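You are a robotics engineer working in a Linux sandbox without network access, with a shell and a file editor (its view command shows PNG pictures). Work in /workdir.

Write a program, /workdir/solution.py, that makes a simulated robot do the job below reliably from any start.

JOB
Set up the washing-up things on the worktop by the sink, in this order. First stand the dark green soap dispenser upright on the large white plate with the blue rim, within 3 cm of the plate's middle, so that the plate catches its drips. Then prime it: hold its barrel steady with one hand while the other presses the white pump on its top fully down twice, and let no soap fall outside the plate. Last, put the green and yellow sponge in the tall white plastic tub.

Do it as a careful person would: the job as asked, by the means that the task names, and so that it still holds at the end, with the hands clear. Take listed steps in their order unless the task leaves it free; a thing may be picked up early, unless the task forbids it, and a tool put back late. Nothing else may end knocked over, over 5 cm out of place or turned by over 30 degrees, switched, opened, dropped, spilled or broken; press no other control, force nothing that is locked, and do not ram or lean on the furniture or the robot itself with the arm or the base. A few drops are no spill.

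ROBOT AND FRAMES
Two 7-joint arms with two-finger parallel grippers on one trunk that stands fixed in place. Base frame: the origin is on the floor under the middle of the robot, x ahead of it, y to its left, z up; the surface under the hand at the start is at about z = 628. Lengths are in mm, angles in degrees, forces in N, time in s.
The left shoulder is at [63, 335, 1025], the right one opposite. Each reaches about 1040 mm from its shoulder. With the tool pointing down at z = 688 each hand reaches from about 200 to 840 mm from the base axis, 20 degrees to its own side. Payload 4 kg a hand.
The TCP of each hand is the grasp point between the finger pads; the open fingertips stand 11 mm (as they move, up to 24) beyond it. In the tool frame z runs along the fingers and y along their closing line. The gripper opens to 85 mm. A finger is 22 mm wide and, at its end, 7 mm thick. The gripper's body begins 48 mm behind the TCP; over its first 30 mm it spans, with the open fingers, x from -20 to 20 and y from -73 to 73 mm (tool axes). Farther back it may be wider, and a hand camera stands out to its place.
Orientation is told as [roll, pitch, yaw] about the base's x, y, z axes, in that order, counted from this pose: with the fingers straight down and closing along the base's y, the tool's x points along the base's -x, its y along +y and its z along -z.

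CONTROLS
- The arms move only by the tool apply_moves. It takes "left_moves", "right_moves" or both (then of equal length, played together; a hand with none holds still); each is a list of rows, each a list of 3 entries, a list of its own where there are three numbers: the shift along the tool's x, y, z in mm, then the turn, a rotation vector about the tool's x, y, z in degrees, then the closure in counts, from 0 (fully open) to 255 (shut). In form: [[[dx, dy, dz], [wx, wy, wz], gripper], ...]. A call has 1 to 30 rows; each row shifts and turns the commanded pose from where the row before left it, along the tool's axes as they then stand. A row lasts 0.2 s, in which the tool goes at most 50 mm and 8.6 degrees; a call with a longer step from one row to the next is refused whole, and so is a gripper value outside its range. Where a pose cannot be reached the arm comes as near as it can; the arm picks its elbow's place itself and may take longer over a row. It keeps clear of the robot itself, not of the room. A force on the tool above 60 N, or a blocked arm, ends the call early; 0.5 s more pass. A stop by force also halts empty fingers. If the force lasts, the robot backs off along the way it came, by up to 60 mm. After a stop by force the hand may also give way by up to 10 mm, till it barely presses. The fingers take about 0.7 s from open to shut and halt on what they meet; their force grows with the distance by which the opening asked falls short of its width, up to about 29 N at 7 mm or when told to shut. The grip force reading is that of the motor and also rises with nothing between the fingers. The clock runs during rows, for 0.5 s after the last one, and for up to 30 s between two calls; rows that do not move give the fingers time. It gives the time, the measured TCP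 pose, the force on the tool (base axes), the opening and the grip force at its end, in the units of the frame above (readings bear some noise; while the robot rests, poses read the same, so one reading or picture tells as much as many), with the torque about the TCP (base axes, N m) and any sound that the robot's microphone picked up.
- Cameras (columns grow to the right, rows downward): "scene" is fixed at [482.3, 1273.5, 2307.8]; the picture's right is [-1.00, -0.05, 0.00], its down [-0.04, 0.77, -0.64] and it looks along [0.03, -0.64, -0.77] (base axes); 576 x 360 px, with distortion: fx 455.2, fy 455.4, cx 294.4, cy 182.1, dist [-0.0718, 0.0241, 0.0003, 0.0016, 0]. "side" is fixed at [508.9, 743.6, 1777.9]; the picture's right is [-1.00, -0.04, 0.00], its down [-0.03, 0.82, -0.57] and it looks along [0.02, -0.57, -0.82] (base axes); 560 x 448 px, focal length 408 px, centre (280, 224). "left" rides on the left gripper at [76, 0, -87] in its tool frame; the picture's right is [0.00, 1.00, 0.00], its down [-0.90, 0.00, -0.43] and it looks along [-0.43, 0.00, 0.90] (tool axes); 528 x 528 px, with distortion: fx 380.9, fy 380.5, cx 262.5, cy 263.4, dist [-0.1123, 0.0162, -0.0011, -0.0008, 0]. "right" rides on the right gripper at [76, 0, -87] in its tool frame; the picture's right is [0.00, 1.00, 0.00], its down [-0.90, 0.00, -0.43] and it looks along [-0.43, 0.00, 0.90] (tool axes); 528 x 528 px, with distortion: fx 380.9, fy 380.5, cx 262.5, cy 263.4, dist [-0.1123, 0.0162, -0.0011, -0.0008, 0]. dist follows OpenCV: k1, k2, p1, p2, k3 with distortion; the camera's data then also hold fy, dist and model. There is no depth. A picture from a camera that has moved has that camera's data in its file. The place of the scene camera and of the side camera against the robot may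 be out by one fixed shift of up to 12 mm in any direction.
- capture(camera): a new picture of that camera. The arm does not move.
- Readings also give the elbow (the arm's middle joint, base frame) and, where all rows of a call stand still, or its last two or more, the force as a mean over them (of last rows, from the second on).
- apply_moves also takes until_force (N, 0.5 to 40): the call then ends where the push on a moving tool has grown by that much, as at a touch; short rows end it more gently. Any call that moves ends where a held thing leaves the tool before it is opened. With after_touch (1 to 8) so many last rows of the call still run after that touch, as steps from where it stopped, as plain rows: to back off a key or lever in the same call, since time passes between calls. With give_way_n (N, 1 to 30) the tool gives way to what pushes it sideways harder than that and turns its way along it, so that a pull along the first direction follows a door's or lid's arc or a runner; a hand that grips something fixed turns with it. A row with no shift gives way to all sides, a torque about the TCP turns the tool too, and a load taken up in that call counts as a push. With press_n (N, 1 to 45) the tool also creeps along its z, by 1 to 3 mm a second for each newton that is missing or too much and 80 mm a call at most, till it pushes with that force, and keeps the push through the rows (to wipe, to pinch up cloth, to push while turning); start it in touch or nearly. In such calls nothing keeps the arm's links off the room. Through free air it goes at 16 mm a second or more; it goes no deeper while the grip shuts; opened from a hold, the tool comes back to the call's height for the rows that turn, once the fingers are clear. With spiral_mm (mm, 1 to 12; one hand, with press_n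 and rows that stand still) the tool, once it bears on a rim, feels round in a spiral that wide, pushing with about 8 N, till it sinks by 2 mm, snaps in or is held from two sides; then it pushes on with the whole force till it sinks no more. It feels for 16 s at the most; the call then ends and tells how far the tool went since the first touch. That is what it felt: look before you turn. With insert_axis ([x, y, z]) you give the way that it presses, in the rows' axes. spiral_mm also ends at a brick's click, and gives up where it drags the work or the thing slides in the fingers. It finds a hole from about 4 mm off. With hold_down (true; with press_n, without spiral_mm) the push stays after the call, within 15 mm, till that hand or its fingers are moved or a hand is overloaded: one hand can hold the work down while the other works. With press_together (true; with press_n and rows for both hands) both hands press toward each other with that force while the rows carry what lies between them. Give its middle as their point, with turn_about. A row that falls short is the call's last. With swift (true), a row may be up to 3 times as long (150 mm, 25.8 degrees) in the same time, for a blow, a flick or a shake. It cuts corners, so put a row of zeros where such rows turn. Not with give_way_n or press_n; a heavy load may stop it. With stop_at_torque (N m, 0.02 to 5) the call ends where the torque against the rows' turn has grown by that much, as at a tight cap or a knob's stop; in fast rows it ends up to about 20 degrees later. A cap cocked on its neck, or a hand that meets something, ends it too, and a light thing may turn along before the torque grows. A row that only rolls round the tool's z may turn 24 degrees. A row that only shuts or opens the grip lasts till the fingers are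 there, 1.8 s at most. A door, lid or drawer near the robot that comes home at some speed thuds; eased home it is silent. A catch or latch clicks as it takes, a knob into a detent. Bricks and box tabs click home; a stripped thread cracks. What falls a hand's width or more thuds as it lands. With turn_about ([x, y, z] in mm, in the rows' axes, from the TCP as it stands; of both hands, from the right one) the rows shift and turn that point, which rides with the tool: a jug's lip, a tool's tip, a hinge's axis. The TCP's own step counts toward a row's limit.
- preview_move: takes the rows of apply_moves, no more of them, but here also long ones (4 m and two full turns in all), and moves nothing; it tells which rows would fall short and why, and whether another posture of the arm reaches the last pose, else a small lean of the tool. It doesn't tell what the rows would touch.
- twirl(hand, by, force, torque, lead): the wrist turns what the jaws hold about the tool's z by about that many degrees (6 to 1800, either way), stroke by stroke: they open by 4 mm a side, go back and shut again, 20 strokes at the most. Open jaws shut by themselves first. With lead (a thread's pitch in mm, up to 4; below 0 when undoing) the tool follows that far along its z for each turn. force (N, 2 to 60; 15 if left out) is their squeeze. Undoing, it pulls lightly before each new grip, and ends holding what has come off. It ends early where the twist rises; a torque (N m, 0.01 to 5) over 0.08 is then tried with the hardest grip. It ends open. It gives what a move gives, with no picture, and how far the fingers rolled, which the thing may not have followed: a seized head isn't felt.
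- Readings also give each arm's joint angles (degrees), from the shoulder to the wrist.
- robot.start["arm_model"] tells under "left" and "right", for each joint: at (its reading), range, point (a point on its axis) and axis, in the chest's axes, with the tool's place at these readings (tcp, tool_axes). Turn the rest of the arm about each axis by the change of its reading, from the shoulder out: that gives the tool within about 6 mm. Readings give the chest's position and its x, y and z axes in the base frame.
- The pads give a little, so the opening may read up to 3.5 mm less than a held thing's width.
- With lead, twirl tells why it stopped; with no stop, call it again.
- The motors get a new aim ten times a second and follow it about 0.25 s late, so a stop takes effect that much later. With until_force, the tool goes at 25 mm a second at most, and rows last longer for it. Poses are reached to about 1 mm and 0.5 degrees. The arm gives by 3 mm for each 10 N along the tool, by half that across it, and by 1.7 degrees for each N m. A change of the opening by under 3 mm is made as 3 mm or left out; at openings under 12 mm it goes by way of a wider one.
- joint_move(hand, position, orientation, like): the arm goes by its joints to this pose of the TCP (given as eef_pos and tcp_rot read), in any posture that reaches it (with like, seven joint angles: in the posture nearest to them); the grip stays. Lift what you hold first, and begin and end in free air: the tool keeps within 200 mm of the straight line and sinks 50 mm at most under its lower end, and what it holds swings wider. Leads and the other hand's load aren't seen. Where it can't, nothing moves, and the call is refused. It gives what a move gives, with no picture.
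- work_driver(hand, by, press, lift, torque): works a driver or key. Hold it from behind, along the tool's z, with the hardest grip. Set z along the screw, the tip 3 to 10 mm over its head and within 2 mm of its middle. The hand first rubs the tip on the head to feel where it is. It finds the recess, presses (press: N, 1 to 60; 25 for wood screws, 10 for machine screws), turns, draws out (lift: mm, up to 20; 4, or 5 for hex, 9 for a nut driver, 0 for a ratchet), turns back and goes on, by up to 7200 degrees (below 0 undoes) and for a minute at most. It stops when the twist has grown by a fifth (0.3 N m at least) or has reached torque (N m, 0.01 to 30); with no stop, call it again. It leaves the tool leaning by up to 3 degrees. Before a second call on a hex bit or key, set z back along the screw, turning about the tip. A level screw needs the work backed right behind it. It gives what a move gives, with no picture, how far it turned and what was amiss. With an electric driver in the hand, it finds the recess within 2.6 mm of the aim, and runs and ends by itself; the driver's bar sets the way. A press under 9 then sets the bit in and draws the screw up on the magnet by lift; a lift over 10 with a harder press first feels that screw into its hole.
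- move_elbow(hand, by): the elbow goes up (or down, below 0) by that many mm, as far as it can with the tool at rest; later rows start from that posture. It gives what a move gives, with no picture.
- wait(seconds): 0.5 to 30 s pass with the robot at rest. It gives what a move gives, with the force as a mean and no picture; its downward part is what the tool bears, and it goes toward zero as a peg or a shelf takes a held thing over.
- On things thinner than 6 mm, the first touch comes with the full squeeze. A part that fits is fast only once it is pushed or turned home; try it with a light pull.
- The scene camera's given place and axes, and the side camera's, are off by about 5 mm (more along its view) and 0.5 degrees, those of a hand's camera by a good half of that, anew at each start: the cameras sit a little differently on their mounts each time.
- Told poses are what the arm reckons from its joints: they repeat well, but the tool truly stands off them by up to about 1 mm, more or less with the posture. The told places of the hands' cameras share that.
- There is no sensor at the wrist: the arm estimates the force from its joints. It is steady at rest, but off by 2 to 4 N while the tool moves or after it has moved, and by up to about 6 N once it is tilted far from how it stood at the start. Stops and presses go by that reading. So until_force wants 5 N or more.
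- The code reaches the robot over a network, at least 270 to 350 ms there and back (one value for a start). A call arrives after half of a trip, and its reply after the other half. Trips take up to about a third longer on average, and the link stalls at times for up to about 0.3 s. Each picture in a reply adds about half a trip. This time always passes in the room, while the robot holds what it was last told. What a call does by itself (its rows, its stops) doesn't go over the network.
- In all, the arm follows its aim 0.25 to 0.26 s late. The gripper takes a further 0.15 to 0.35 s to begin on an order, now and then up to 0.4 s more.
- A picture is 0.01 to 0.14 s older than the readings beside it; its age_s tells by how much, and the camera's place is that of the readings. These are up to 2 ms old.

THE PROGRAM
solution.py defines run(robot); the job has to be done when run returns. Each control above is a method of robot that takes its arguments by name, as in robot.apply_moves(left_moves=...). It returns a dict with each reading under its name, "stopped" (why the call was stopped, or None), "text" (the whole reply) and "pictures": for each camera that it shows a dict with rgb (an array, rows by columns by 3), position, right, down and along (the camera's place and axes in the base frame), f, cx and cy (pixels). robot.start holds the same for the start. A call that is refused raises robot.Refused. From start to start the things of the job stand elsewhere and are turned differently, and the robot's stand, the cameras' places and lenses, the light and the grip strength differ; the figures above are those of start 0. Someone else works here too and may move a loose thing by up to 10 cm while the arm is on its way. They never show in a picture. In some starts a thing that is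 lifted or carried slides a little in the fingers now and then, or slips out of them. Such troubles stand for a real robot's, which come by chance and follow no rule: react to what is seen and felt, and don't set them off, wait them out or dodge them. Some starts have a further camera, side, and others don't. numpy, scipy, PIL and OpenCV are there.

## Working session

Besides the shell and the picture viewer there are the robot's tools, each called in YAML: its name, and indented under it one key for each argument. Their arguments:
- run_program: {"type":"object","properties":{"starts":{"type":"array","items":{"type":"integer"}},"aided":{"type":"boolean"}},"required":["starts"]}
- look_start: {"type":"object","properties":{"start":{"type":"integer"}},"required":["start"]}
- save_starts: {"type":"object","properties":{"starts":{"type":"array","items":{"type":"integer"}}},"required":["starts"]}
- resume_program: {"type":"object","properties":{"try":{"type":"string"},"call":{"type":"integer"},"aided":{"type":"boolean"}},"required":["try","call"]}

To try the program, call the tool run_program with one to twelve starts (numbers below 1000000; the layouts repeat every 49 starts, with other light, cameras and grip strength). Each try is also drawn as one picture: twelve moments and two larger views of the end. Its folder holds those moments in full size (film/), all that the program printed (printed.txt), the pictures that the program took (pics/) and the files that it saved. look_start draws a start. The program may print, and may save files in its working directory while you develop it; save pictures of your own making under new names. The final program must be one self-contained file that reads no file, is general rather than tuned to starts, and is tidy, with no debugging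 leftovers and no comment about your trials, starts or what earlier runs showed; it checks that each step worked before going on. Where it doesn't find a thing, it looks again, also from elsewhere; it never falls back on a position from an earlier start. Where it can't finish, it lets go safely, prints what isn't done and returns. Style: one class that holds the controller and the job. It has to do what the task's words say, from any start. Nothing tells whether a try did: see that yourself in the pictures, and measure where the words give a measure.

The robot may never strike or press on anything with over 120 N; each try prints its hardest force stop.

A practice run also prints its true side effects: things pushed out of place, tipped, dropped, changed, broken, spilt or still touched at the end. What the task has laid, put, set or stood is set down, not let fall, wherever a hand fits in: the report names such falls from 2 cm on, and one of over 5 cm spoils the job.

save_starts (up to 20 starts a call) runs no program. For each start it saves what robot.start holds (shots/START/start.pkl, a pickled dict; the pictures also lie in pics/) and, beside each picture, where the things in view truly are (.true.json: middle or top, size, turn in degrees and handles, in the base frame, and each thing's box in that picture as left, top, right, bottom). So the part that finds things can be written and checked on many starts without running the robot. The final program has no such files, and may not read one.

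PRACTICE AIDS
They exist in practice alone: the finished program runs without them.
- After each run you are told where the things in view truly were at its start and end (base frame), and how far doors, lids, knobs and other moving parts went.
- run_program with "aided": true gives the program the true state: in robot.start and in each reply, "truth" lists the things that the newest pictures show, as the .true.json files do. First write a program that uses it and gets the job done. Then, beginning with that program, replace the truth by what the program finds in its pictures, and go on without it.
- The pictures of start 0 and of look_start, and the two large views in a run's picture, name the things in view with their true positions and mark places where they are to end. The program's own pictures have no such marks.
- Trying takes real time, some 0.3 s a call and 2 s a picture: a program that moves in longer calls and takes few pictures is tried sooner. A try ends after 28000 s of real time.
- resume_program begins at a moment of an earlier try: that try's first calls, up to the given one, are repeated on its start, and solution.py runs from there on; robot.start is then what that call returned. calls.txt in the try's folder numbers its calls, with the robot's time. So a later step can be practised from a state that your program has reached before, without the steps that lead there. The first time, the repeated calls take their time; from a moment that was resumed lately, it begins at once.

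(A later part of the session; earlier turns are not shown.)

```bash
cd /workdir && cat src/50_job*
```

```text
    # ------------------------------------------------------------------ looking around

    def survey(self):
        """Finds the worktop's corner and everything that stands on the worktop."""
        unmoved = HANDS if self.state is self.robot.start else ()
        views = [self.view(hand, self.state["pictures"][hand]) for hand in unmoved]
        for y in (130, -30, 290):
            self.go_to("left", np.array([[430.0, y, WORKTOP + 380, 0, 28]]), 0)
            views.append(self.look("left"))
            if self.find_corner(views):
                break
        else:
            raise Setback("the worktop's edges were not found")
        ahead, rise = self.choices((0, -30, 30, 60), (0, 20, 40))
        for hand, pose in LOOKOUTS:
            poses = np.tile(np.add(pose, (*self.corner, WORKTOP, 0, 0)), (len(rise), 1))
            self.go_to(hand, self.shifted(poses, ahead, 0, rise), np.abs(ahead) + rise)
            views.append(self.look(hand))
        self.find_corner(views)
        names = "plate", "dispenser", "tub", "sponge", "glass", "bowl"
        missing = [name for name in names if not self.find(name, views)]
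        for view in self.search() if missing else ():
            views.append(view)
            missing = [name for name in missing if not self.find(name, views)]
            if not missing:
                break
        self.find_clutter(views)

    def look_at(self, hand, point, slant=15.0, distance=330.0):
        """A view of a point, from about this far and this far off the vertical."""
        heading = np.degrees(np.arctan2(*(point - self.arms[hand]["point"][1])[1::-1]))
        turn, tilt, farther = self.choices(range(-90, 91, 15), (0, 12, -12, 25), (0, -40, 40, 90))
        poses = np.stack([*np.broadcast_arrays(*point, heading + turn), slant + tilt + 15], -1)
        axes, (ahead, down) = self.axes(poses), (np.sin(np.radians(slant + tilt)), np.cos(np.radians(slant + tilt)))
        poses = self.shifted(poses, -(distance + farther) * ahead, 0, (distance + farther) * down)
        poses[:, :3] -= axes @ CAMERA
        self.go_to(hand, poses, 0.4 * np.abs(turn) + 2 * np.abs(tilt) + 0.4 * np.abs(farther))
        return self.look(hand)

    def search(self):
        """Views of the worktop and the sink's ledge from further places, one by one."""
        for hand, spot, slant in SEARCH:
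            try:
                if hand not in self.held:
                    yield self.look_at(hand, np.add((*spot, 50), (*self.corner, WORKTOP)), slant, 380)
            except Setback:
                continue

    def locate(self, name, hand, **how):
        """Finds a thing afresh: where it was last seen, and failing that anywhere by the sink."""
        if name in self.things:
            point = self.things[name]["place"] + (0, 0, 60 * (name in ("dispenser", "tub")))
            if self.find(name, [self.look_at(hand, point, **how)]):
                return
        views = []
        for view in self.search():
            views.append(view)
            if self.find(name, views):
                return
        raise Setback(f"the {name} was not found")

    def still_there(self, name, hand, within=12):
        """Measures a thing's place again from where a hand is and tells whether it is about where it was."""
        before = self.things[name]["place"]
        return self.find(name, [self.look(hand)]) and np.linalg.norm(self.things[name]["place"] - before) < within

    # ------------------------------------------------------------------ holding

    def take_hold(self, hand, name, asked, expected):
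        """Closes the fingers on a thing and checks by their opening and force that they have it."""
        self.set_gap(hand, asked)
        (place, axes), thing = self.tool(hand), self.things[name]
        self.held[hand] = {"name": name, "gap": expected, "checked": self.gap(hand), "rest": self.pose(hand),
                           "offset": (thing["place"] - place) @ axes, "turn": axes.T @ thing["axes"],
                           "slip": np.zeros(3)}
        if abs(self.gap(hand) - expected) > (9 if name == "sponge" else 5) or not self.holds(hand):
            del self.held[hand]
            raise Setback(f"the {hand} hand missed the {name}")

    def holds(self, hand):
        return self.gap(hand) > self.held[hand]["gap"] - 12 and self.state[f"{hand}_grip_force"] > 1.5

    def has_shifted(self, hand):
        """Whether the fingers' opening has changed since the hold was last checked."""
        return abs(self.gap(hand) - self.held[hand]["checked"]) > 0.15

    def in_hand(self, hand, slip):
        """Where a held thing is, after a slip along the tool's x and z and about its y."""
        hold, (place, axes) = self.held[hand], self.tool(hand)
        turn = axes @ Rotation.from_euler("y", slip[2], degrees=True).as_matrix()
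        return {"place": place + axes @ (slip[0], 0, slip[1]) + turn @ hold["offset"], "axes": turn @ hold["turn"]}

    def check_hold(self, hand):
        """Makes sure that a hand still has what it took, and sees how that has slid. Tells whether it sits well."""
        hold, down = self.held[hand], -self.tool(hand)[1][2, [0, 2]]
        if not self.holds(hand):
            raise Setback(f"the {hold['name']} has slipped out of the {hand} hand")
        score, slip = self.fit([self.look(hand)], lambda *slip: self.parts(hold["name"], self.in_hand(hand, slip))[:5],
                               [hold["slip"] + (*down * drop, 0) for drop in range(0, 36, 5)], (4, 4, 5))
        if score > 0.5 and np.linalg.norm(slip[:2]) < WORST_SLIDE + 10:
            hold["slip"] = slip
        elif hold["name"] == "dispenser" and self.has_shifted(hand):
            hold["slip"] = np.array([*down * WORST_SLIDE, 0])
        hold["checked"], self.things[hold["name"]] = self.gap(hand), self.in_hand(hand, hold["slip"])
        return self.slid(hand) < SLIDE_ROOM and self.gap(hand) > hold["gap"] - 2.5

    def slid(self, hand):
        return np.linalg.norm(self.held[hand]["slip"][:2])

    def hang(self, hand):
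        """How far a held thing reaches down below the TCP."""
        name = self.held[hand]["name"]
        return self.pose(hand)[2] - min(points[:, 2].min() for points, _ in self.parts(name, self.things[name]))

    def let_go(self, hand, gap=OPEN):
        self.held.pop(hand, None)
        self.set_gap(hand, gap)

    def set_down(self, hand, floor):
        """Lowers a held thing till it is twice felt to stand on a floor, or has surely reached it."""
        goal, height = self.pose(hand), np.inf
        doubt = self.slid(hand) + 5 if self.held[hand]["name"] == "dispenser" else self.slid(hand) / 2
        goal[2] = floor + self.hang(hand) - doubt
        while self.slide(hand, goal, pace=2.5, until_force=6) and self.pose(hand)[2] < height - 1:
            height = self.pose(hand)[2]

    def put_down(self, hand):
        """Sets down what a hand holds: on the spot if it is nearly down already, else where it was taken from or,
        for the upright dispenser, on a free place nearer by.
        """
        if hand not in self.held or not self.holds(hand):
            return
        hold, pose = self.held[hand], self.pose(hand)
        goal = self.shifted(hold["rest"], up=14 + self.slid(hand))
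        away = np.linalg.norm((goal - pose)[:2])
        nearly_down = pose[2] - self.hang(hand) < WORKTOP + PLATE_HEIGHT - 7 and np.min(pose[:2] - self.corner) > 35
        try:
            if away > 10 and not nearly_down:
                if hold["name"] == "dispenser" and not self.fallen():
                    way = self.standing_place(hand, "dispenser", pose, 0, OPEN)[2]
                    if way is not None and np.linalg.norm((way[0] - pose)[:2]) < away + 100:
                        goal = way[0]
                self.carry(hand, goal)
        finally:
            self.set_down(hand, WORKTOP)

    def grip_from_above(self, hand, name, way, posture, width, asked):
        """Takes a hand to the start of a way down, aims it afresh, closes it on a thing and lifts that a little."""
        self.travel(hand, posture)
        before = self.things[name]
        if not self.still_there(name, hand):
            raise Setback(f"the {name} is no longer where it was")
        way = way[:2] + (*(self.things[name]["place"] - before["place"]), 0, 0)
        self.set_gap(hand, min(width + 20, OPEN))
        self.slide(hand, way[0] + 0.2 * (way[1] - way[0]), way[1], pace=10)
        self.take_hold(hand, name, asked, asked or width)
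        self.slide(hand, self.shifted(self.pose(hand), up=25), pace=8)
        self.check_hold(hand)

    def standing_place(self, hand, name, grip, tip, gap, after=None):
        """The best way to stand a thing on a free spot and draw back, once the hand at this grip has leant by tip."""
        place = self.things[name]["place"]
        ahead, aside, turn = self.choices(*[np.arange(-200, 201, 40)] * 2, np.arange(-180, 181, 20))
        height, lean = WORKTOP + (SPONGE[0] / 2 if name == "sponge" else 0), grip[4] + tip
        poses = np.stack(np.broadcast_arrays(place[0] + ahead, place[1] + aside, height, grip[3] + turn, lean), -1)
        room = self.obstacles(hand, [name, "worktop", "bags"])
        columns = np.stack(np.broadcast_arrays(*poses.T[:2, :, None], WORKTOP + np.array([20, 80, 140, 200]), 38), -1)
        free, inward = self.clearance(columns, room), (poses[:, :2] - self.corner).min(1)
        cost = 0.25 * np.hypot(ahead, aside) + 0.2 * np.abs(turn)
        cost += 2 * np.maximum(42 - free, 0) + 2 * np.maximum(90 - inward, 0)
        cost += 5 * self.overreach("right", poses) * (name == "dispenser")
        cost[(free < 7) | (inward < 50) | (poses[:, 1] - self.corner[1] > WORK_AREA[1][1] - 50)] = np.inf
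        poses[:, :3] -= self.axes(poses) @ ((place - grip[:3]) @ self.axes(grip))
        corners = np.stack([self.shifted(poses, up=25), poses, self.shifted(poses, -60 * np.sign(lean), 0, 20)], 1)
        return self.choose(hand, corners, self.hand_balls(gap), room, cost, 20, 5, after)

    def stand_up(self, name, grips, width, asked):
        """Stands a lying thing on its end, on a free spot of the worktop.

        Each of the grips on offer is a hand, a stack of poses, their costs and the lean that stands the thing up.
        """
        plans, gap = [], min(width + 20, OPEN)
        for hand, poses, costs, tip in grips:
            corners = np.stack([self.shifted(poses, up=75), poses], 1)
            room = self.obstacles(hand, [name, "worktop", "bags"])
            cost, posture, way = self.choose(hand, corners, self.hand_balls(gap), room, costs, 10, -3)
            if cost < np.inf:
                cost += self.standing_place(hand, name, way[1], tip, gap, (way[0], posture))[0]
                plans.append((cost, hand, tip, way, posture))
        _, hand, tip, way, posture = self.cheapest(plans, f"no way to stand the {name} up")
        self.grip_from_above(hand, name, way, posture, width, asked)
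        plan = self.standing_place(hand, name, self.pose(hand), tip, gap)
        way = self.cheapest([plan], f"no place to stand the {name}")[2]
        self.carry(hand, way[0])
        self.check_hold(hand)
        self.set_down(hand, WORKTOP)
        self.let_go(hand, gap)
        self.slide(hand, way[2], pace=10)
        self.set_gap(hand, OPEN)

    # ------------------------------------------------------------------ the dispenser

    def nozzle(self):
        return np.degrees(np.arctan2(*self.things["dispenser"]["axes"][1::-1, 0]))

    def barrel_grip(self, foot, grip, room, cost_of, after=None):
        """The best way for the right hand in from the side to a barrel: cost, first posture and poses.

        cost_of rates the hand's heading and how far it stops short of the barrel's axis.
        """
        heading, short = self.choices(np.arange(-90, 121, 3), (0, 3, 6, 9, 14, 19, 24))
        poses = self.shifted(np.stack(np.broadcast_arrays(*foot[:2], foot[2] + grip[1], heading, grip[0]), -1), -short)
        corners = np.stack([self.shifted(poses, -STAND_OFF), poses, self.shifted(poses, up=12)], 1)
        cost = cost_of(heading, short) + grip[2]
        return self.choose("right", corners, self.hand_balls(OPEN), room, cost, 12, -2, after)

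    @staticmethod
    def shallow(short):
        """The cost of gripping short of the barrel's axis, from where it is easily squeezed out of the fingers."""
        return np.where(short < 10, 8 * short ** 2, np.inf)

    def pump_room(self, *without):
        """The right hand's obstacles, with only the pump left of the dispenser."""
        room = self.obstacles("right", ["dispenser", "bags", *without])
        room["posts"] += self.posts_of("dispenser")[2:]
        return room

    def grip_over_plate(self, grip, after=None):
        """The best side grip at the plate's middle."""
        return self.barrel_grip(self.ground(*self.things["plate"]["place"][:2]), grip,
                                self.obstacles("right", ["dispenser", "bags", "arm"]),
                                lambda heading, short: 0.2 * np.abs(heading - 40) + short ** 2, after)

    def grip_barrel(self, way, posture):
        """Takes the right hand to the start of a way in, aims it afresh at the dark barrel and shuts it on that."""
        self.travel("right", posture)
        before, view, across = self.things["dispenser"], self.look("right"), self.level(way[0, 3] + 90)
        score, spot = self.fit([view], lambda x, y: self.parts("dispenser", self.standing(x, y))[:3],
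                               [before["place"][:2]], (6, 6))
        if score < 0.5 or np.linalg.norm(spot - before["place"][:2]) > 12:
            self.find("dispenser", [view])
            raise Setback("the dispenser is no longer where it was")
        shift = across * ((spot - before["place"][:2]) @ across[:2])
        self.things["dispenser"] = {**before, "place": before["place"] + shift}
        way = way[:2] + (*shift, 0, 0)
        self.slide("right", self.shifted(way[0], 10), way[1], pace=10)
        self.take_hold("right", "dispenser", 0, 73.5)

    def watch_plate(self):
        """Looks down on the plate with the left hand and notes whether the dispenser stands in its middle."""
        for _ in range(2):
            before = self.things.get("plate")
            self.locate("plate", "left", slant=0, distance=440)
            if before and np.linalg.norm(self.things["plate"]["place"] - before["place"]) < 20:
                break
        found = self.find_on_plate(self.last_view["left"])
        if found:
            self.things["dispenser"] = found
        self.on_plate = bool(found) and self.off_middle() < 25
        return self.on_plate

    def off_middle(self):
        return np.linalg.norm((self.things["dispenser"]["place"] - self.things["plate"]["place"])[:2])

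    def check_plate(self):
        if not self.watch_plate():
            raise Setback("the dispenser does not stand in the plate's middle")

    def lift_dispenser(self):
        """Lifts the dispenser, drawing it out from under the lip of the window sill if need be."""
< truncated lines 272-299 >
...::-1], pace=5)
            return False
        return True

    def fallen(self):
        return "dispenser" in self.things and self.things["dispenser"]["axes"][2, 2] < 0.7

    def right_dispenser(self):
        """Stands the fallen dispenser up again, with whichever hand can."""
        self.on_plate = False
        self.locate("dispenser", "left")
        if not self.fallen():
            return
        self.park("left")
        foot, axis = self.things["dispenser"]["place"], self.things["dispenser"]["axes"][:, 2]
        along, pitch = np.degrees(np.arctan2(*axis[1::-1])), np.degrees(np.arcsin(axis[2]))
        grips, (height, short) = [], self.choices((54, 62, 70, 78), (0, 5))
        for hand, (lean, tip) in itertools.product(HANDS, FALLEN_GRIPS):
            heading, slope = self.wrap(along + 90 - tip), np.sign(tip) * pitch
            poses = np.stack(np.broadcast_arrays(*(foot + np.outer(height, axis)).T, heading, lean + slope), -1)
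            poses[:, :3] -= self.axes(poses)[..., 2] * (short[:, None] + max(abs(lean) - 20, 0) / 4)
            grips.append((hand, poses, 2 * (height - 54) + abs(lean + 20) + self.shallow(short), tip - slope))
        self.stand_up("dispenser", grips, 73.5, 0)

    def stand_dispenser(self):
        """Carries the dispenser to the middle of the plate and sets it down."""
        def cost_of(heading, short):
            return 0.3 * np.abs(heading - 15) + self.shallow(short)

        if self.watch_plate():
            return
        if self.fetched or "dispenser" not in self.things:
            self.locate("dispenser", "right", slant=52, distance=320)
            if self.fallen():
                raise Setback("the dispenser has fallen over")
            self.watch_plate()
        self.fetched = True
        plans = []
        for grip in BARREL_GRIPS:
            cost, posture, way = self.barrel_grip(self.things["dispenser"]["place"], grip, self.pump_room(), cost_of)
            if cost < np.inf:
                plans.append((cost + self.grip_over_plate(grip, (way[0], posture))[0], grip, way, posture))
        _, grip, way, posture = self.cheapest(plans, "no way to take the dispenser to the plate")
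        self.grip_barrel(way, posture)
        self.lift_dispenser()
        if not any(self.lower_onto_plate(grip) for _ in range(10)):
            raise Setback("the dispenser could not be lowered onto the plate")
        self.let_go("right")
        self.slide("right", self.shifted(self.pose("right"), -STAND_OFF, 0, 7), pace=12)
        self.check_plate()

    def turn_dispenser(self, wanted):
        """Takes the dispenser by its head with the left hand and turns its nozzle toward a heading."""
        head, owed = self.things["dispenser"]["place"] + (0, 0, HEAD[1][1]), self.wrap(wanted - self.nozzle())
        askew, lean, turn = self.choices(np.add.outer((0, 180), (-24, 0, 24)).ravel(), (0, 15, 30),
                                         np.add.outer((0, -360 * np.sign(owed)), np.arange(-90, 91, 15)).ravel() + owed)
        poses = np.stack(np.broadcast_arrays(*head, self.wrap(self.nozzle() + askew), lean), -1)
        poses[:, :3] -= self.axes(poses)[..., 2] * 14 + (0, 0, 5)
        corners = np.stack([self.shifted(poses, up=45), poses, self.shifted(poses, up=6, turn=turn),
                            self.shifted(poses, up=45, turn=turn)], 1)
        left = np.abs(self.wrap(owed - turn))
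        cost = np.where((left < abs(owed) - 10) & (np.abs(turn) < 200), 1.5 * np.maximum(left - 15, 0), np.inf)
        cost += 0.2 * np.abs(turn) + 0.5 * lean + 0.4 * np.abs(self.wrap(2 * askew))
        room = self.obstacles("left", ["dispenser", "bags"])
        plan = self.choose("left", corners, self.hand_balls(55), room, cost, 15, 4)
        _, posture, way = self.cheapest([plan], "no way to turn the dispenser")
        self.travel("left", posture)
        self.set_gap("left", 55)
        self.slide("left", way[1], pace=8)
        self.take_hold("left", "dispenser", 0, 28.5)
        self.slide("left", self.shifted(way[1], up=7), pace=2)
        self.slide("left", way[2])
        self.slide("left", self.shifted(way[2], up=-6.5), pace=2)
        self.let_go("left", 55)
        self.slide("left", way[3], pace=10)
        self.set_gap("left", OPEN)

    def hold_barrel(self):
        """Grips the barrel with the right hand so that the nozzle points away from that hand."""
        def misfit(heading):
            return np.maximum(np.abs(self.wrap(heading - self.nozzle())) - 45, 0)

        def cost_of(heading, short):
            return 0.2 * np.abs(heading - 40) + np.minimum(2 * misfit(heading), 60) + self.shallow(short)

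        for _ in range(5):
            foot, room = self.things["dispenser"]["place"], self.pump_room("arm")
            plans = [self.barrel_grip(foot, grip, room, cost_of) for grip in BARREL_GRIPS[:3]]
            _, posture, way = self.cheapest(plans, "no way to hold the barrel")
            if misfit(way[1, 3]) <= 15:
                self.grip_barrel(way, posture)
                return
            self.turn_dispenser(way[1, 3])
            self.check_plate()
        raise Setback("the nozzle could not be turned away from the holding hand")

    def press_pump(self):
        """One stroke of the pump from 15 mm over it: down in steps till it yields no more, and up again."""
        top, rest = self.tool("left")[0][2] - 15, self.state["left_wrist_force"][2]
        sunk, travel, bottomed = 15 + STROKE - 4, 0.0, False
        self.nudge("left", -sunk, 2.5)
        while not bottomed and sunk < 70 and self.state["left_wrist_force"][2] - rest < 50:
            self.nudge("left", -3, 3)
            sunk, before, travel = sunk + 3, travel, top - self.tool("left")[0][2]
            bottomed = travel > STROKE - 3 and travel - before < 0.4
        self.nudge("left", sunk, 5)
        self.call("wait", seconds=1.5)
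        if travel < STROKE - 3 or travel > STROKE + 6:
            raise Setback("the pump did not go down to its stop")
        self.strokes += 1
        print(f"Stroke {self.strokes}: the pump went down by {travel:.1f} mm, to its stop.")

    def prime(self):
        """Holds the barrel with the right hand and presses the pump with the left one's shut fingers."""
        if self.setbacks:
            self.check_plate()
        self.hold_barrel()
        self.set_gap("left", 0)
        heading, lean = self.choices(np.arange(-180, 180, 15), (0, 10, 20, 30))
        head = self.things["dispenser"]["place"] + (0, 0, HEAD[1][1])
        poses = np.stack(np.broadcast_arrays(*head, heading, lean), -1)
        axes = self.axes(poses)
        poses[:, :3] += 8 * (lean > 0)[:, None] * axes[..., 0] - self.fingertip(0) * axes[..., 2]
        room = self.obstacles("left", ["dispenser", "bags"])
        room["balls"] = room["balls"][np.linalg.norm(room["balls"][:, :2] - head[:2], axis=1) > 66]
        corners = np.stack([self.shifted(poses, up=45), self.shifted(poses, up=-STROKE - 8)], 1)
        plan = self.choose("left", corners, self.hand_balls(0), room, 1.5 * lean + 0.1 * np.abs(heading), 20, 3)
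        _, posture, way = self.cheapest([plan], "no way to reach the pump")
        self.travel("left", posture)
        self.slide("left", self.shifted(way[0], up=-30), pace=8)
        while self.strokes < 2:
            if not self.holds("right"):
                raise Setback("the right hand has lost the barrel")
            self.press_pump()
        self.call("wait", seconds=2)
        self.slide("left", way[0], pace=10)
        self.let_go("right")
        self.slide("right", self.shifted(self.pose("right"), -STAND_OFF), pace=12)
        self.set_gap("left", OPEN)
        self.check_plate()

    # ------------------------------------------------------------------ the sponge

    def stand_sponge(self):
        """Stands the lying sponge on its end, so that it can be taken by its thin side."""
        sponge, grips = self.things["sponge"], []
        width = SPONGE[1 + (abs(sponge["axes"][2, 1]) > 0.5)]
        along = np.degrees(np.arctan2(*sponge["axes"][1::-1, 0]))
        for heading, (lean, tip) in itertools.product(self.wrap(along + np.array([0, 180])), SPONGE_GRIPS):
            tips = np.stack(np.broadcast_arrays(*sponge["place"] - (0, 0, 5), heading, np.full(3, lean)), -1)
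            poses = self.shifted(tips, np.sign(tip) * np.array([10, 0, 20]), 0, 10 * abs(np.sin(np.radians(lean))) - 6)
            poses[:, :3] -= self.axes(poses)[..., 2] * self.fingertip(width - SQUEEZE)
            grips.append(("left", poses, np.array([0, 20, 20]), tip))
        self.stand_up("sponge", grips, width, width - SQUEEZE)

    def tub_entry(self, grip, after=None):
        """The best way down into the tub for the upright sponge, taken at this grip."""
        tub, lean, reach = self.things["tub"]["place"], grip[4], grip[2] - WORKTOP
        now = self.pose("left")[3] if after is None else after[0][3]
        turn, tilt, short, ahead = self.choices(np.arange(-240, 241, 15), (0, 15, 30), (3, 7, 11, 16, 22), (0, 5, 10))
        corners = []
        for height, share in ((TUB[1][1] + 14, 1), (TUB[1][1] - 50, 0.45), (TUB_FLOOR + short, 0)):
            angle = np.radians(tilt * share * np.sign(lean + 1))
            foot = np.stack(np.broadcast_arrays(*tub[:2], tub[2] + height, now + turn, lean + np.degrees(angle)), -1)
            corners.append(self.shifted(foot, ahead * np.sign(lean) + (14 - reach) * np.sin(angle), 0,
                                        reach * np.cos(angle) + 30 * np.abs(np.sin(angle))))
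        upright = self.axes(np.array([0, 0, 0, 0, lean])).T
        top = self.placed(np.array([(-22, 0, 14, 10), (22, 0, 14, 10.0)]), np.zeros(3), upright)
        shape, room = np.concatenate([self.hand_balls(SPONGE[2] + 3), top]), self.obstacles("left", ["sponge", "bags"])
        cost = tilt + 0.25 * short ** 2 + ahead + 0.15 * np.abs(turn)
        return self.choose("left", np.stack(corners, 1), shape, room, cost, 4, 1.5, after)

    def tub_has_stayed(self):
        """Whether the tub is still where it was. The held sponge hides much of it, so in doubt the other hand looks."""
        before = self.things["tub"]
        if not self.still_there("tub", "left", 8):
            self.things["tub"] = before
            self.locate("tub", "right", slant=50, distance=420)
            if np.linalg.norm(self.things["tub"]["place"] - before["place"]) > 8:
                return False
        self.things["tub"] = before
        return True

    def put_sponge_in_tub(self):
        """Takes the standing sponge by its thin side and lowers it to the tub's floor."""
        sponge, room, plans = self.things["sponge"], self.obstacles("left", ["sponge", "bags"]), []
        across, shape = np.degrees(np.arctan2(*sponge["axes"][1::-1, 1])), self.hand_balls(SPONGE[2] + 20)
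        for heading, lean in itertools.product(self.wrap(across + np.array([0, 180])), (0, 12, 22, 32, -12, -22, -32)):
            pose = np.array([*sponge["place"][:2], WORKTOP + SPONGE[0] + 5, heading, lean])
            corners = np.array([[self.shifted(pose, up=70), pose]])
            cost, posture, way = self.choose("left", corners, shape, room, 0.5 * abs(lean), 15, 3)
            if cost < np.inf:
                plans.append((cost + self.tub_entry(pose, (way[0], posture))[0], way, posture))
        _, grip, posture = self.cheapest(plans, "no way to take the sponge into the tub")
        self.grip_from_above("left", "sponge", grip, posture, SPONGE[2], SPONGE[2] - SQUEEZE)
        grip = self.pose("left")
        grip[2] = WORKTOP + self.hang("left")
        for _ in range(4):
            way = self.cheapest([self.tub_entry(grip)], "no way into the tub")[2]
            self.carry("left", way[0])
            self.check_hold("left")
            if self.tub_has_stayed():
                break
        else:
            raise Setback("the tub does not stay under the sponge")
        self.slide("left", *way[:2], pace=8)
        self.slide("left", way[2], pace=4, until_force=7)
        self.let_go("left", SPONGE[2] + 3)
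        self.slide("left", way[1], way[0], pace=10)
        self.back_off("left")
        self.set_gap("left", OPEN)

    def sponge_in_tub(self):
        """Whether the sponge was last at the tub and the left hand's last view shows it through the tub's mouth."""
        tub = self.things["tub"]["place"]
        mouth = tub + self.turned([(radius, TUB[1][1]) for radius in (12, 26, 37, 46)])
        return ("sponge" in self.things and np.linalg.norm((self.things["sponge"]["place"] - tub)[:2]) < TUB[1][0]
                and np.mean(self.sample(self.last_view["left"], "sponge", mouth) > 0.3) > 0.04)

    def stow_sponge(self):
        """Stands the sponge up and puts it in the tub, looking afresh before each step."""
        self.park("right")
        for _ in range(6):
            self.locate("tub", "left", slant=25, distance=380)
            if not self.sponge_in_tub():
                self.locate("sponge", "left")
            if self.sponge_in_tub():
                self.stowed = True
                return
            if abs(self.things["sponge"]["axes"][2, 0]) > 0.9:
                self.put_sponge_in_tub()
            else:
                self.stand_sponge()
        raise Setback("the sponge did not get into the tub")

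    # ------------------------------------------------------------------ the job

    def recover(self):
        """Sets down what the hands still hold and draws them back into free air."""
        for action, hand in itertools.product((self.put_down, self.let_go, self.back_off, self.park), HANDS):
            try:
                action(hand)
            except Setback as setback:
                print(f"Setback while clearing the hands: {setback}.")

    def run(self):
        while self.setbacks < MOST_SETBACKS:
            try:
                if self.clutter is None:
                    self.survey()
                if self.fallen():
                    self.right_dispenser()
                if not self.on_plate:
                    self.stand_dispenser()
                if self.strokes < 2:
                    self.prime()
                if not self.stowed:
                    self.stow_sponge()
                self.check_plate()
                print(f"Done: the primed dispenser stands {self.off_middle():.0f} mm from the plate's middle, "
                      "and the sponge is in the tub.")
                return
            except Setback as setback:
                print(f"Setback: {setback}.")
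                self.setbacks += 1
                self.recover()
        steps = {"the dispenser is not on the plate": self.on_plate, "the dispenser is not primed": self.strokes == 2,
                 "the sponge is not in the tub": self.stowed}
        undone = [words for words, done in steps.items() if not done] or ["the last check failed"]
        print(f"Not finished: {'; '.join(undone)}.")
```

```bash
cd /workdir && python - <<'E'
from PIL import Image
ims=[Image.open(f'runs/030_start1037/pics/{n}_left.png').convert('RGB') for n in ('056','239','241')]
W=sum(i.width for i in ims)
o=Image.new('RGB',(W,ims[0].height))
x=0
for i in ims: o.paste(i,(x,0)); x+=i.width
o.save('out/plate1037.png')
E
grep -n "def find_on_plate" -A32 solution.py; cat tools/ds.py; cat tools/t14.py
```

```text
860:    def find_on_plate(self, view):
861-        """The dispenser from above: a dark barrel on the white plate, crossed by the white pump."""
862-        def model(*guess):
863-            return [(points, "background" if colour == "white" else "dark")
864-                    for points, colour in self.parts("dispenser", self.standing(*guess))]
865-
866-        middle = self.things["plate"]["place"][:2]
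867-        seeds = self.seeds([view], "dark", (middle - 45, middle + 45), WORKTOP + 80, 40)
868-        best = self.fit([view], lambda x, y: model(x, y)[:-1], seeds, (6, 6))[1]
869-        if best is None:
870-            return None
871-        score, best = self.fit([view], model, [(*best, nozzle) for nozzle in range(-180, 180, 6)], (2, 2, 6))
872-        return score > 0.5 and self.standing(*best)
873-
874-    def lying(self, x, y, heading, roll=0.0, pitch=0.0, rise=0.0):
875-        """A dispenser on its side, from the middle of its barrel and the heading of its pump."""
876-        axes = Rotation.from_euler("zyz", (roll, 90 - pitch, heading), degrees=True).as_matrix()
877-        return {"place": self.ground(x, y) + (0, 0, BARREL[1][0] + rise) - 50 * axes[:, 2], "axes": axes}
878-
879-    def fit_dispenser(self, views, posed, seeds, steps):
880-        """The dispenser's best match in one kind of pose: first without its nozzle, then with it."""
881-        def model(*guess):
882-            return self.parts("dispenser", posed(*guess))
883-
884-        score, best = self.fit(views, lambda *guess: model(*guess)[:-1], seeds, 4 * np.array(steps))
885-        if score < 0.2:
886-            return score, None
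887-        return self.fit(views, model, [(*best, nozzle) for nozzle in range(-180, 180, 6)], (*steps, 6))
888-
889-    def find_dispenser(self, views):
890-        """The dispenser, standing or, once it has been handled, perhaps fallen over."""
891-        region = self.corner + np.array([(WORK_AREA[0][0], LEDGE_AREA[0][1]), WORK_AREA[1]])
892-        seeds = self.seeds(views, "bottle", region, WORKTOP + 85, 36)
import sys,pickle,cv2,numpy as np,time
sys.path[:0]=['/workdir/tools','/workdir/out']
from rect import hs,vs
import dev
np.set_printoptions(precision=1,suppress=True,linewidth=170)
STARTS=(5,46,31,37,21,1,9,32,23,67,89,124)
class R: pass
def load(s,run='007'):
    L=pickle.load(open(f'/workdir/runs/{run}_start{s}/log.pkl','rb'))
    r=R(); r.start=L[0][2]; J=dev.WashingUp(r); V=[]; T={}
    for h,pic,st,tr in L:
        J.state=st; v=J.view(h,pic); v['pic']=pic; V.append(v)
        for t in tr or []: T.setdefault(t['name'],t)
    return J,V,T
def und(v):
    p=v['pic']; K=np.array([[p['f'],0,p['cx']],[0,p['fy'],p['cy']],[0,0,1]])
    g=cv2.initUndistortRectifyMap(K,p['dist'],None,dev.PINHOLE,(600,600),cv2.CV_32FC1)
    return cv2.remap(p['rgb'][:,:,::-1].copy(),*g,cv2.INTER_LINEAR)
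def gray(m): return np.repeat(((m+1)*127).astype(np.uint8)[...,None],3,2)
import glob
def replay(run,upto=None):
    """job and views of a logged run; J.at(n) restores what the job knew at look n"""
    fs=sorted(glob.glob(f'/workdir/runs/{run}/look*.pkl'))[:upto]; D=[pickle.load(open(f,'rb')) for f in fs]
    r=R(); r.start=D[0][2] if 'arm_model' in D[0][2] else pickle.load(open('/workdir/shots/0/start.pkl','rb')); J=dev.WashingUp(r); V={}
    def at(n):
        h,pic,st,things,corner,load,held,m=D[n-1]; J.state=st; J.things=dict(things); J.corner=corner; J.held=held if all(isinstance(h,dict) for h in held.values()) else {}
    for n,d in enumerate(D,1):
        at(n); V[n]=J.view(d[0],d[1]); V[n]['pic']=d[1]
    J.at=at
    return J,V
def overlay(J,v,parts,sc=1,g=.65,base=None):
    im=und(v) if base is None else gray(v[base]); im=cv2.resize(im,None,fx=sc,fy=sc,interpolation=cv2.INTER_CUBIC)
    if base is None: im=(255*(im/255.)**g).astype(np.uint8)
    for pts,c in parts:
        cv2.polylines(im,[cv2.convexHull((((J.project(v,pts)+.5)*sc-.5)*8).round().astype(np.int32))],True,(0,200,255),1,cv2.LINE_AA,3)
    return im
from scipy.spatial.transform import Rotation
def disp(x,y,z,yaw): return {'place':np.array([x,y,z],float),'axes':Rotation.from_euler('z',yaw-90,degrees=True).as_matrix()}
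import sys,re,os; sys.path.insert(0,'/workdir/tools')
from ds import *
from multiprocessing import Pool
def one(run):
    out=[]
    L=open(f'/workdir/runs/{run}/trace.txt').read().splitlines()
    ns=[];survey=None;n=0
    for i,l in enumerate(L[:-2]):
        m=re.match(r'look (\d+)',l)
        if m: n=int(m[1])
        f=re.match(r'  find (plate|tub|bowl|glass) (\w+) (\[.*?\]|None) (\[.*?\])',l)
        if f:
            survey=survey or n
            ns.append((n,f[1],f[2]=='True',None if f[3]=='None' else np.array(f[3][1:-1].split(),float),f[4]))
    J,V=replay(run); f0=J.fit; S=[]
    def fit(*a):
        r=f0(*a); S.append(round(r[0],2)); return r
    J.fit=fit
    for n,name,ok,p,sc in ns:
        if n==survey:
            if name!='bowl': continue
            J.at(n+1); J.things.pop('bowl',None); J.things.pop('glass',None); views=[V[k] for k in range(1,n+1)]
        else: J.at(n); views=[V[n]]
        S.clear(); t=J.find_vessel(name,views)
        d=np.linalg.norm(t["place"]-p) if t and p is not None else -1
        out.append((run,n,name,ok,bool(t),round(float(d),1),sc,list(map(float,S))))
    return out
runs=[r for r in sorted(os.listdir('/workdir/runs')) if r[:3] in('023','024','025','027','028') and os.path.exists(f'/workdir/runs/{r}/trace.txt')]
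with Pool(os.cpu_count()) as P: R=[x for o in P.map(one,runs) for x in o]
print(len(R))
for r in R:
    if (r[3] and not r[4]) or r[5]>3: print(*r)
print(sum(r[4] and not r[3] for r in R), 'newly found', sum(not r[4] for r in R), 'not found')
```

View /workdir/out/plate1037.png

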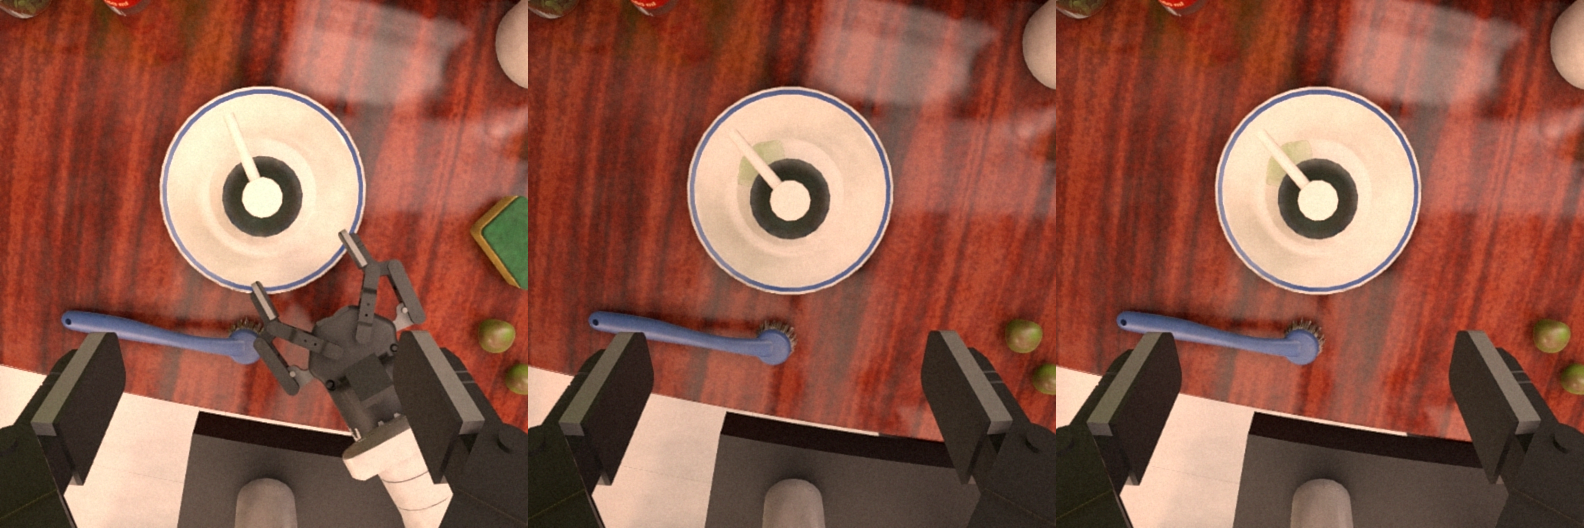

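```bash
cd /workdir && cat src/40_see*; cat runs/030_start1037/pics/056_left.json; grep -n "" runs/030_start1037/calls.txt | sed -n 50,75p
```

```text
    # ------------------------------------------------------------------ seeing

    def look(self, hand):
        self.last_view[hand] = self.view(hand, self.robot.capture(camera=hand)["pictures"][hand])
        return self.last_view[hand]

    def view(self, hand, picture):
        """A hand's picture freed of distortion, with each pixel rated from -1 to 1 for every colour."""
        lens = np.diag([picture["f"], picture.get("fy", picture["f"]), 1.0])
        lens[:2, 2] = picture["cx"], picture["cy"]
        grid = cv2.initUndistortRectifyMap(lens, np.array(picture.get("dist", np.zeros(5))), None, PINHOLE,
                                           (PICTURE, PICTURE), cv2.CV_32FC1)
        rgb = cv2.GaussianBlur(cv2.remap(picture["rgb"].astype(np.float32), *grid, cv2.INTER_LINEAR), (0, 0), 0.7)
        view = {"hand": hand, "told": np.array(picture["position"], float), "tool": self.tool(hand)[1],
                "matrix": PINHOLE @ np.array([picture["right"], picture["down"], picture["along"]])}
        rgb = self.balance(hand, rgb)
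        shade = np.log(rgb + 12)
        if self.gap(hand) > OPEN - 1:
            self.calibrate(view, shade[..., 1])
        seen = cv2.remap(np.ones(picture["rgb"].shape[:2], np.uint8), *grid, cv2.INTER_NEAREST)
        view["seen"] = cv2.erode(seen, np.ones((5, 5))).astype(np.float32) * ~self.hidden(view)
        view.update({name: (2 * share - 1) * view["seen"] for name, share in self.colours(rgb, shade).items()})
        return view

    def balance(self, hand, rgb):
        """A picture without its camera's colour cast, which is judged by all the bright, pale pixels seen so far."""
        pixels = rgb[::6, ::6].reshape(-1, 3) + 1
        ratios = pixels / pixels[:, 1:2]
        pale = (pixels.max(1) < 250) & (pixels[:, 1] > 130) & (np.abs(np.log(ratios)).max(1) < 0.22)
        self.casts[hand].extend(ratios[pale])
        return rgb / np.median([np.ones(3), *self.casts[hand]], 0).astype(np.float32)

    @staticmethod
    def colours(rgb, shade):
        """How much each pixel looks like each of the things, from 0 to 1. shade is the picture's logarithm."""
        def rising(values, low, high):
            return np.clip((values - low) / (high - low), 0, 1).astype(np.float32)

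        def blurred(values, width):
            return cv2.GaussianBlur(values, (0, 0), width)

        red, light, blue = shade[..., 0] - shade[..., 1], rgb[..., 1], shade[..., 2] - shade[..., 1]
        yellow = rising(-blue - red, 0.28, 0.4) * rising(np.abs(red - 0.1), 0.19, 0.11) * rising(light, 55, 75)
        overexposed = rising(light, 232, 246) * rising(np.abs(red), 0.16, 0.1)
        yellow = np.maximum(yellow, overexposed * rising(-blue, 0.12, 0.2))
        green = rising(-red, 0.09, 0.19) * rising(-blue, 0.09, 0.17) * rising(blue - red, -0.34, -0.19)
        wood = rising(red, 0.12, 0.23) * rising(rgb[..., 0] - light, 14, 24) * (1 - yellow)
        nearby = np.maximum(cv2.dilate(light, np.ones((7, 7))), 140)
        white = rising(light / nearby, 0.55, 0.75) * rising(np.abs(red), 0.16, 0.09) * rising(np.abs(blue), 0.24, 0.16)
        rim = rising(blue - red, 0.1, 0.22) * rising(light, 55, 75)
        scourer = rising(-red, 0.27, 0.39) * rising(-blue, 0.11, 0.21)
        bottle = rising(-red, -0.09, 0.07) * rising(blue, 0.05, -0.03) * rising(light, 135, 105) * (1 - scourer)
        glow = (rgb[..., 0] / 255) ** 2.2 - (light / 255) ** 2.2
        usual = (cv2.blur(glow * wood, (151, 151)) + 1e-4) / (cv2.blur(wood, (151, 151)) + 1e-3)
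        busy = blurred(np.sqrt((cv2.Sobel(shade, -1, 1, 0) ** 2 + cv2.Sobel(shade, -1, 0, 1) ** 2).sum(-1)), 1.5)
        glassy = np.maximum(rising(glow / usual, 0.6, 0.3), rising(busy, 0.5, 1.1))
        glassy *= 1 - rising(blurred(rim + scourer, 4), 0.1, 0.4)
        return {"wood": wood, "white": white, "china": np.maximum(white, rim), "dark": 1 - np.maximum(white, rim),
                "sponge": np.maximum(green, yellow), "bottle": bottle,
                "glass": glassy * (1 - blurred(white, 2)) + 0.5 * blurred(white, 2)}

    def calibrate(self, view, shade):
        """Gathers evidence on how far a hand's camera sits from its told place, from the edges of the open pads."""
        hand, (place, axes) = view["hand"], self.tool(view["hand"])
        slopes = [cv2.Sobel(cv2.GaussianBlur(shade, (0, 0), 0.8), -1, *order) for order in ((1, 0), (0, 1))]
        for edge in np.concatenate([np.array(PAD_EDGES) * [1, side, 1] for side in (-1, 1)]):
            points = place + self.spread(edge, int(np.linalg.norm(edge[1] - edge[0]) / 5) + 2) @ axes.T
            spots = (points - view["told"] - (MOUNTS @ axes.T)[:, None]) @ view["matrix"].T
            spots = (spots[..., :2] / spots[..., 2:]).astype(np.float32)
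            along = (spots[:, -1] - spots[:, 0]).mean(0)
            across = (slopes[0] * along[1] - slopes[1] * along[0]) / np.linalg.norm(along)
            contrast = np.abs(cv2.remap(across, spots, None, cv2.INTER_LINEAR).mean(1))
            self.mount_score[hand] += np.sqrt(contrast) * len(points)

    def eye(self, view):
        return view["told"] + view["tool"] @ MOUNTS[self.mount_score[view["hand"]].argmax()]

    def project(self, view, points):
        spots = (points - self.eye(view)) @ view["matrix"].T
        return spots[..., :2] / np.maximum(spots[..., 2:], 1)

    def sample(self, view, colour, points):
        spots = self.project(view, points)
        return ndimage.map_coordinates(view[colour], np.moveaxis(spots[..., ::-1], -1, 0), order=1)

    @staticmethod
    def rays(view, step):
        """The directions in which squares of step by step pixels look."""
        pixels = np.broadcast_arrays(*np.meshgrid(*[np.arange((step - 1) / 2, PICTURE, step)] * 2), 1)
        rays = np.stack(pixels, -1) @ np.linalg.inv(view["matrix"]).T
        return rays / np.linalg.norm(rays, axis=-1, keepdims=True)

    def hidden(self, view):
        """The pixels that the robot's own hands and arms may cover."""
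        rays = self.rays(view, 4)
        covered = np.zeros(rays.shape[:2], bool)
        for hand in HANDS:
            balls = self.placed(self.hand_balls(self.gap(hand)), *self.tool(hand))
            if hand != view["hand"]:
                balls = [*balls, *self.arm_balls(hand, self.joints(hand))]
            for *centre, radius in balls:
                offset = centre - self.eye(view)
                if np.linalg.norm(offset) > radius + 30:
                    covered |= rays @ offset > np.sqrt(offset @ offset - (radius + 3) ** 2)
        return np.kron(covered, np.ones((4, 4), bool))

    @classmethod
    def turned(cls, outline):
        """Points on an upright body of revolution."""
        circle = cls.level(np.arange(0, 360, 10.0))
        return np.concatenate([circle * radius + [0, 0, height] for radius, height in outline])

    def paint(self, view, parts):
        """A patch of the picture in which each convex part is painted with its number, and where the patch lies."""
        spots = [np.clip(self.project(view, points), -2000, 2000) for points, _ in parts]
        low = np.clip(np.concatenate(spots).min(0) - 9, 0, PICTURE).astype(int)
        high = np.clip(np.concatenate(spots).max(0) + 10, 0, PICTURE).astype(int)
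        patch = np.zeros(np.maximum(high - low, 0)[::-1], np.uint8)
        for number, part in enumerate(spots if patch.size else (), 1):
            cv2.fillConvexPoly(patch, cv2.convexHull(np.round((part - low) * 16).astype(np.int32)), number, shift=4)
        return patch, (slice(low[1], high[1]), slice(low[0], high[0]))

    def match(self, views, parts):
        """How well convex parts, each with its colour, explain the views: 1 is perfect, 0 says nothing."""
        colours = sorted({colour for _, colour in parts} - {None, "background"})
        background = np.array([True] + [colour == "background" for _, colour in parts])
        agreed, seen, whole = np.zeros((3, 2, len(colours)))
        for view in views:
            patch, window = self.paint(view, parts)
            for index, colour in enumerate(colours if patch.any() else ()):
                inside = np.array([False] + [own == colour for _, own in parts], np.uint8)[patch]
                around = cv2.dilate(inside, np.ones((3, 3)), iterations=7) * background[patch]
                for row, (mask, sign) in enumerate(((inside, 1), (around, -1))):
                    agreed[row, index] += sign * np.sum(view[colour][window] * mask)
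                    seen[row, index] += np.sum(view["seen"][window] * mask)
                    whole[row, index] += np.count_nonzero(mask)
        return float(np.mean(agreed / (0.85 * seen + 0.15 * whole + 150)))

    def fit(self, views, model, seeds, steps):
        """The best match of a model and its parameters, climbing from the best seeds."""
        results, begun = [], []
        for _, best in sorted(((self.match(views, model(*seed)), tuple(seed)) for seed in seeds), reverse=True)[:12]:
            if len(begun) == 3 or any(np.all(np.abs(np.subtract(best, seed)) < 5 * np.array(steps)) for seed in begun):
                continue
            begun.append(best)
            for scale in (1, 0.4):
                simplex = best + np.vstack([np.zeros(len(steps)), np.diag(steps) * scale])
                options = {"initial_simplex": simplex, "xatol": 0.2, "fatol": 1e-3, "maxfev": 150}
                found = optimize.minimize(lambda guess: -self.match(views, model(*guess)), best,
                                          method="Nelder-Mead", options=options)
                best = found.x
            if np.all(np.abs(best - begun[-1])[:2] < 45):
                results.append((-found.fun, best))
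        return max(results, key=lambda result: result[0], default=(0.0, None))

    def seeds(self, views, colour, region, height, radius):
        """Places in a region (two corners) around which the views mostly show a colour at some height."""
        x, y = self.choices(*(np.arange(low, high, np.clip(radius / 3, 12, 25)) for low, high in zip(*region)))
        points = np.stack([x, y, np.full(len(x), height)], -1)
        around = points[:, None] + 0.6 * radius * self.level(np.arange(0, 360, 45.0))
        rating = sum(self.sample(view, colour, around).mean(1) for view in views)
        return points[[index for index in np.argsort(-rating)[:250] if rating[index] > 0.1], :2]

    @staticmethod
    def masked(view, keep):
        return {key: layer * keep if np.shape(layer) == keep.shape else layer for key, layer in view.items()}

    def blank(self, views, names):
        """The views with these things, as far as they are known, taken out."""
        parts = [part for name in names if name in self.things for part in self.parts(name, self.things[name])]
        views = list(views)
        for index, view in enumerate(views if parts else ()):
            patch, window = self.paint(view, parts)
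            covered = np.zeros((PICTURE, PICTURE), np.uint8)
            covered[window] = patch
            views[index] = self.masked(view, cv2.dilate(covered, np.ones((7, 7))) == 0)
        return views

    def over_wood(self, view):
        """The pixels that have the wooden part of the worktop, or its upstand, behind them."""
        eye, rays = self.eye(view), self.rays(view, 1)
        spots = eye[:2] + rays[..., :2] * (eye[2] - WORKTOP) / np.maximum(-rays[..., 2:], 1e-3) - self.corner
        return np.all((spots > 4) & (spots < (720, WORK_AREA[1][1] + 50)), -1)
{"position": [526.6, 426.3, 1249.8], "right": [0.193, -0.9812, -0.0025], "down": [-0.9647, -0.1902, 0.1819], "along": [-0.179, -0.0327, -0.9833], "f": 380.9, "cx": 262.5, "cy": 263.4, "fy": 380.5, "dist": [-0.1123, 0.0162, -0.0011, -0.0008, 0], "model": "radial", "age_s": 0.033}50:50 118.0 s capture
51:51 121.9 s joint_move
52:52 124.9 s joint_move
53:53 125.2 s capture
54:54 127.1 s joint_move
55:55 127.4 s capture
56:56 131.9 s joint_move
57:57 134.4 s joint_move
58:58 137.1 s joint_move
59:59 137.4 s capture
60:60 140.5 s apply_moves
61:61 142.4 s apply_moves
62:62 144.4 s apply_moves
63:63 144.7 s capture
64:64 149.2 s apply_moves
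65:65 150.6 s apply_moves
66:66 150.9 s capture
67:67 151.8 s capture
68:68 155.5 s apply_moves
69:69 158.1 s apply_moves
70:70 159.8 s apply_moves
71:71 160.0 s capture
72:72 161.9 s apply_moves
73:73 164.3 s apply_moves
74:74 165.4 s joint_move
75:75 165.7 s capture
```

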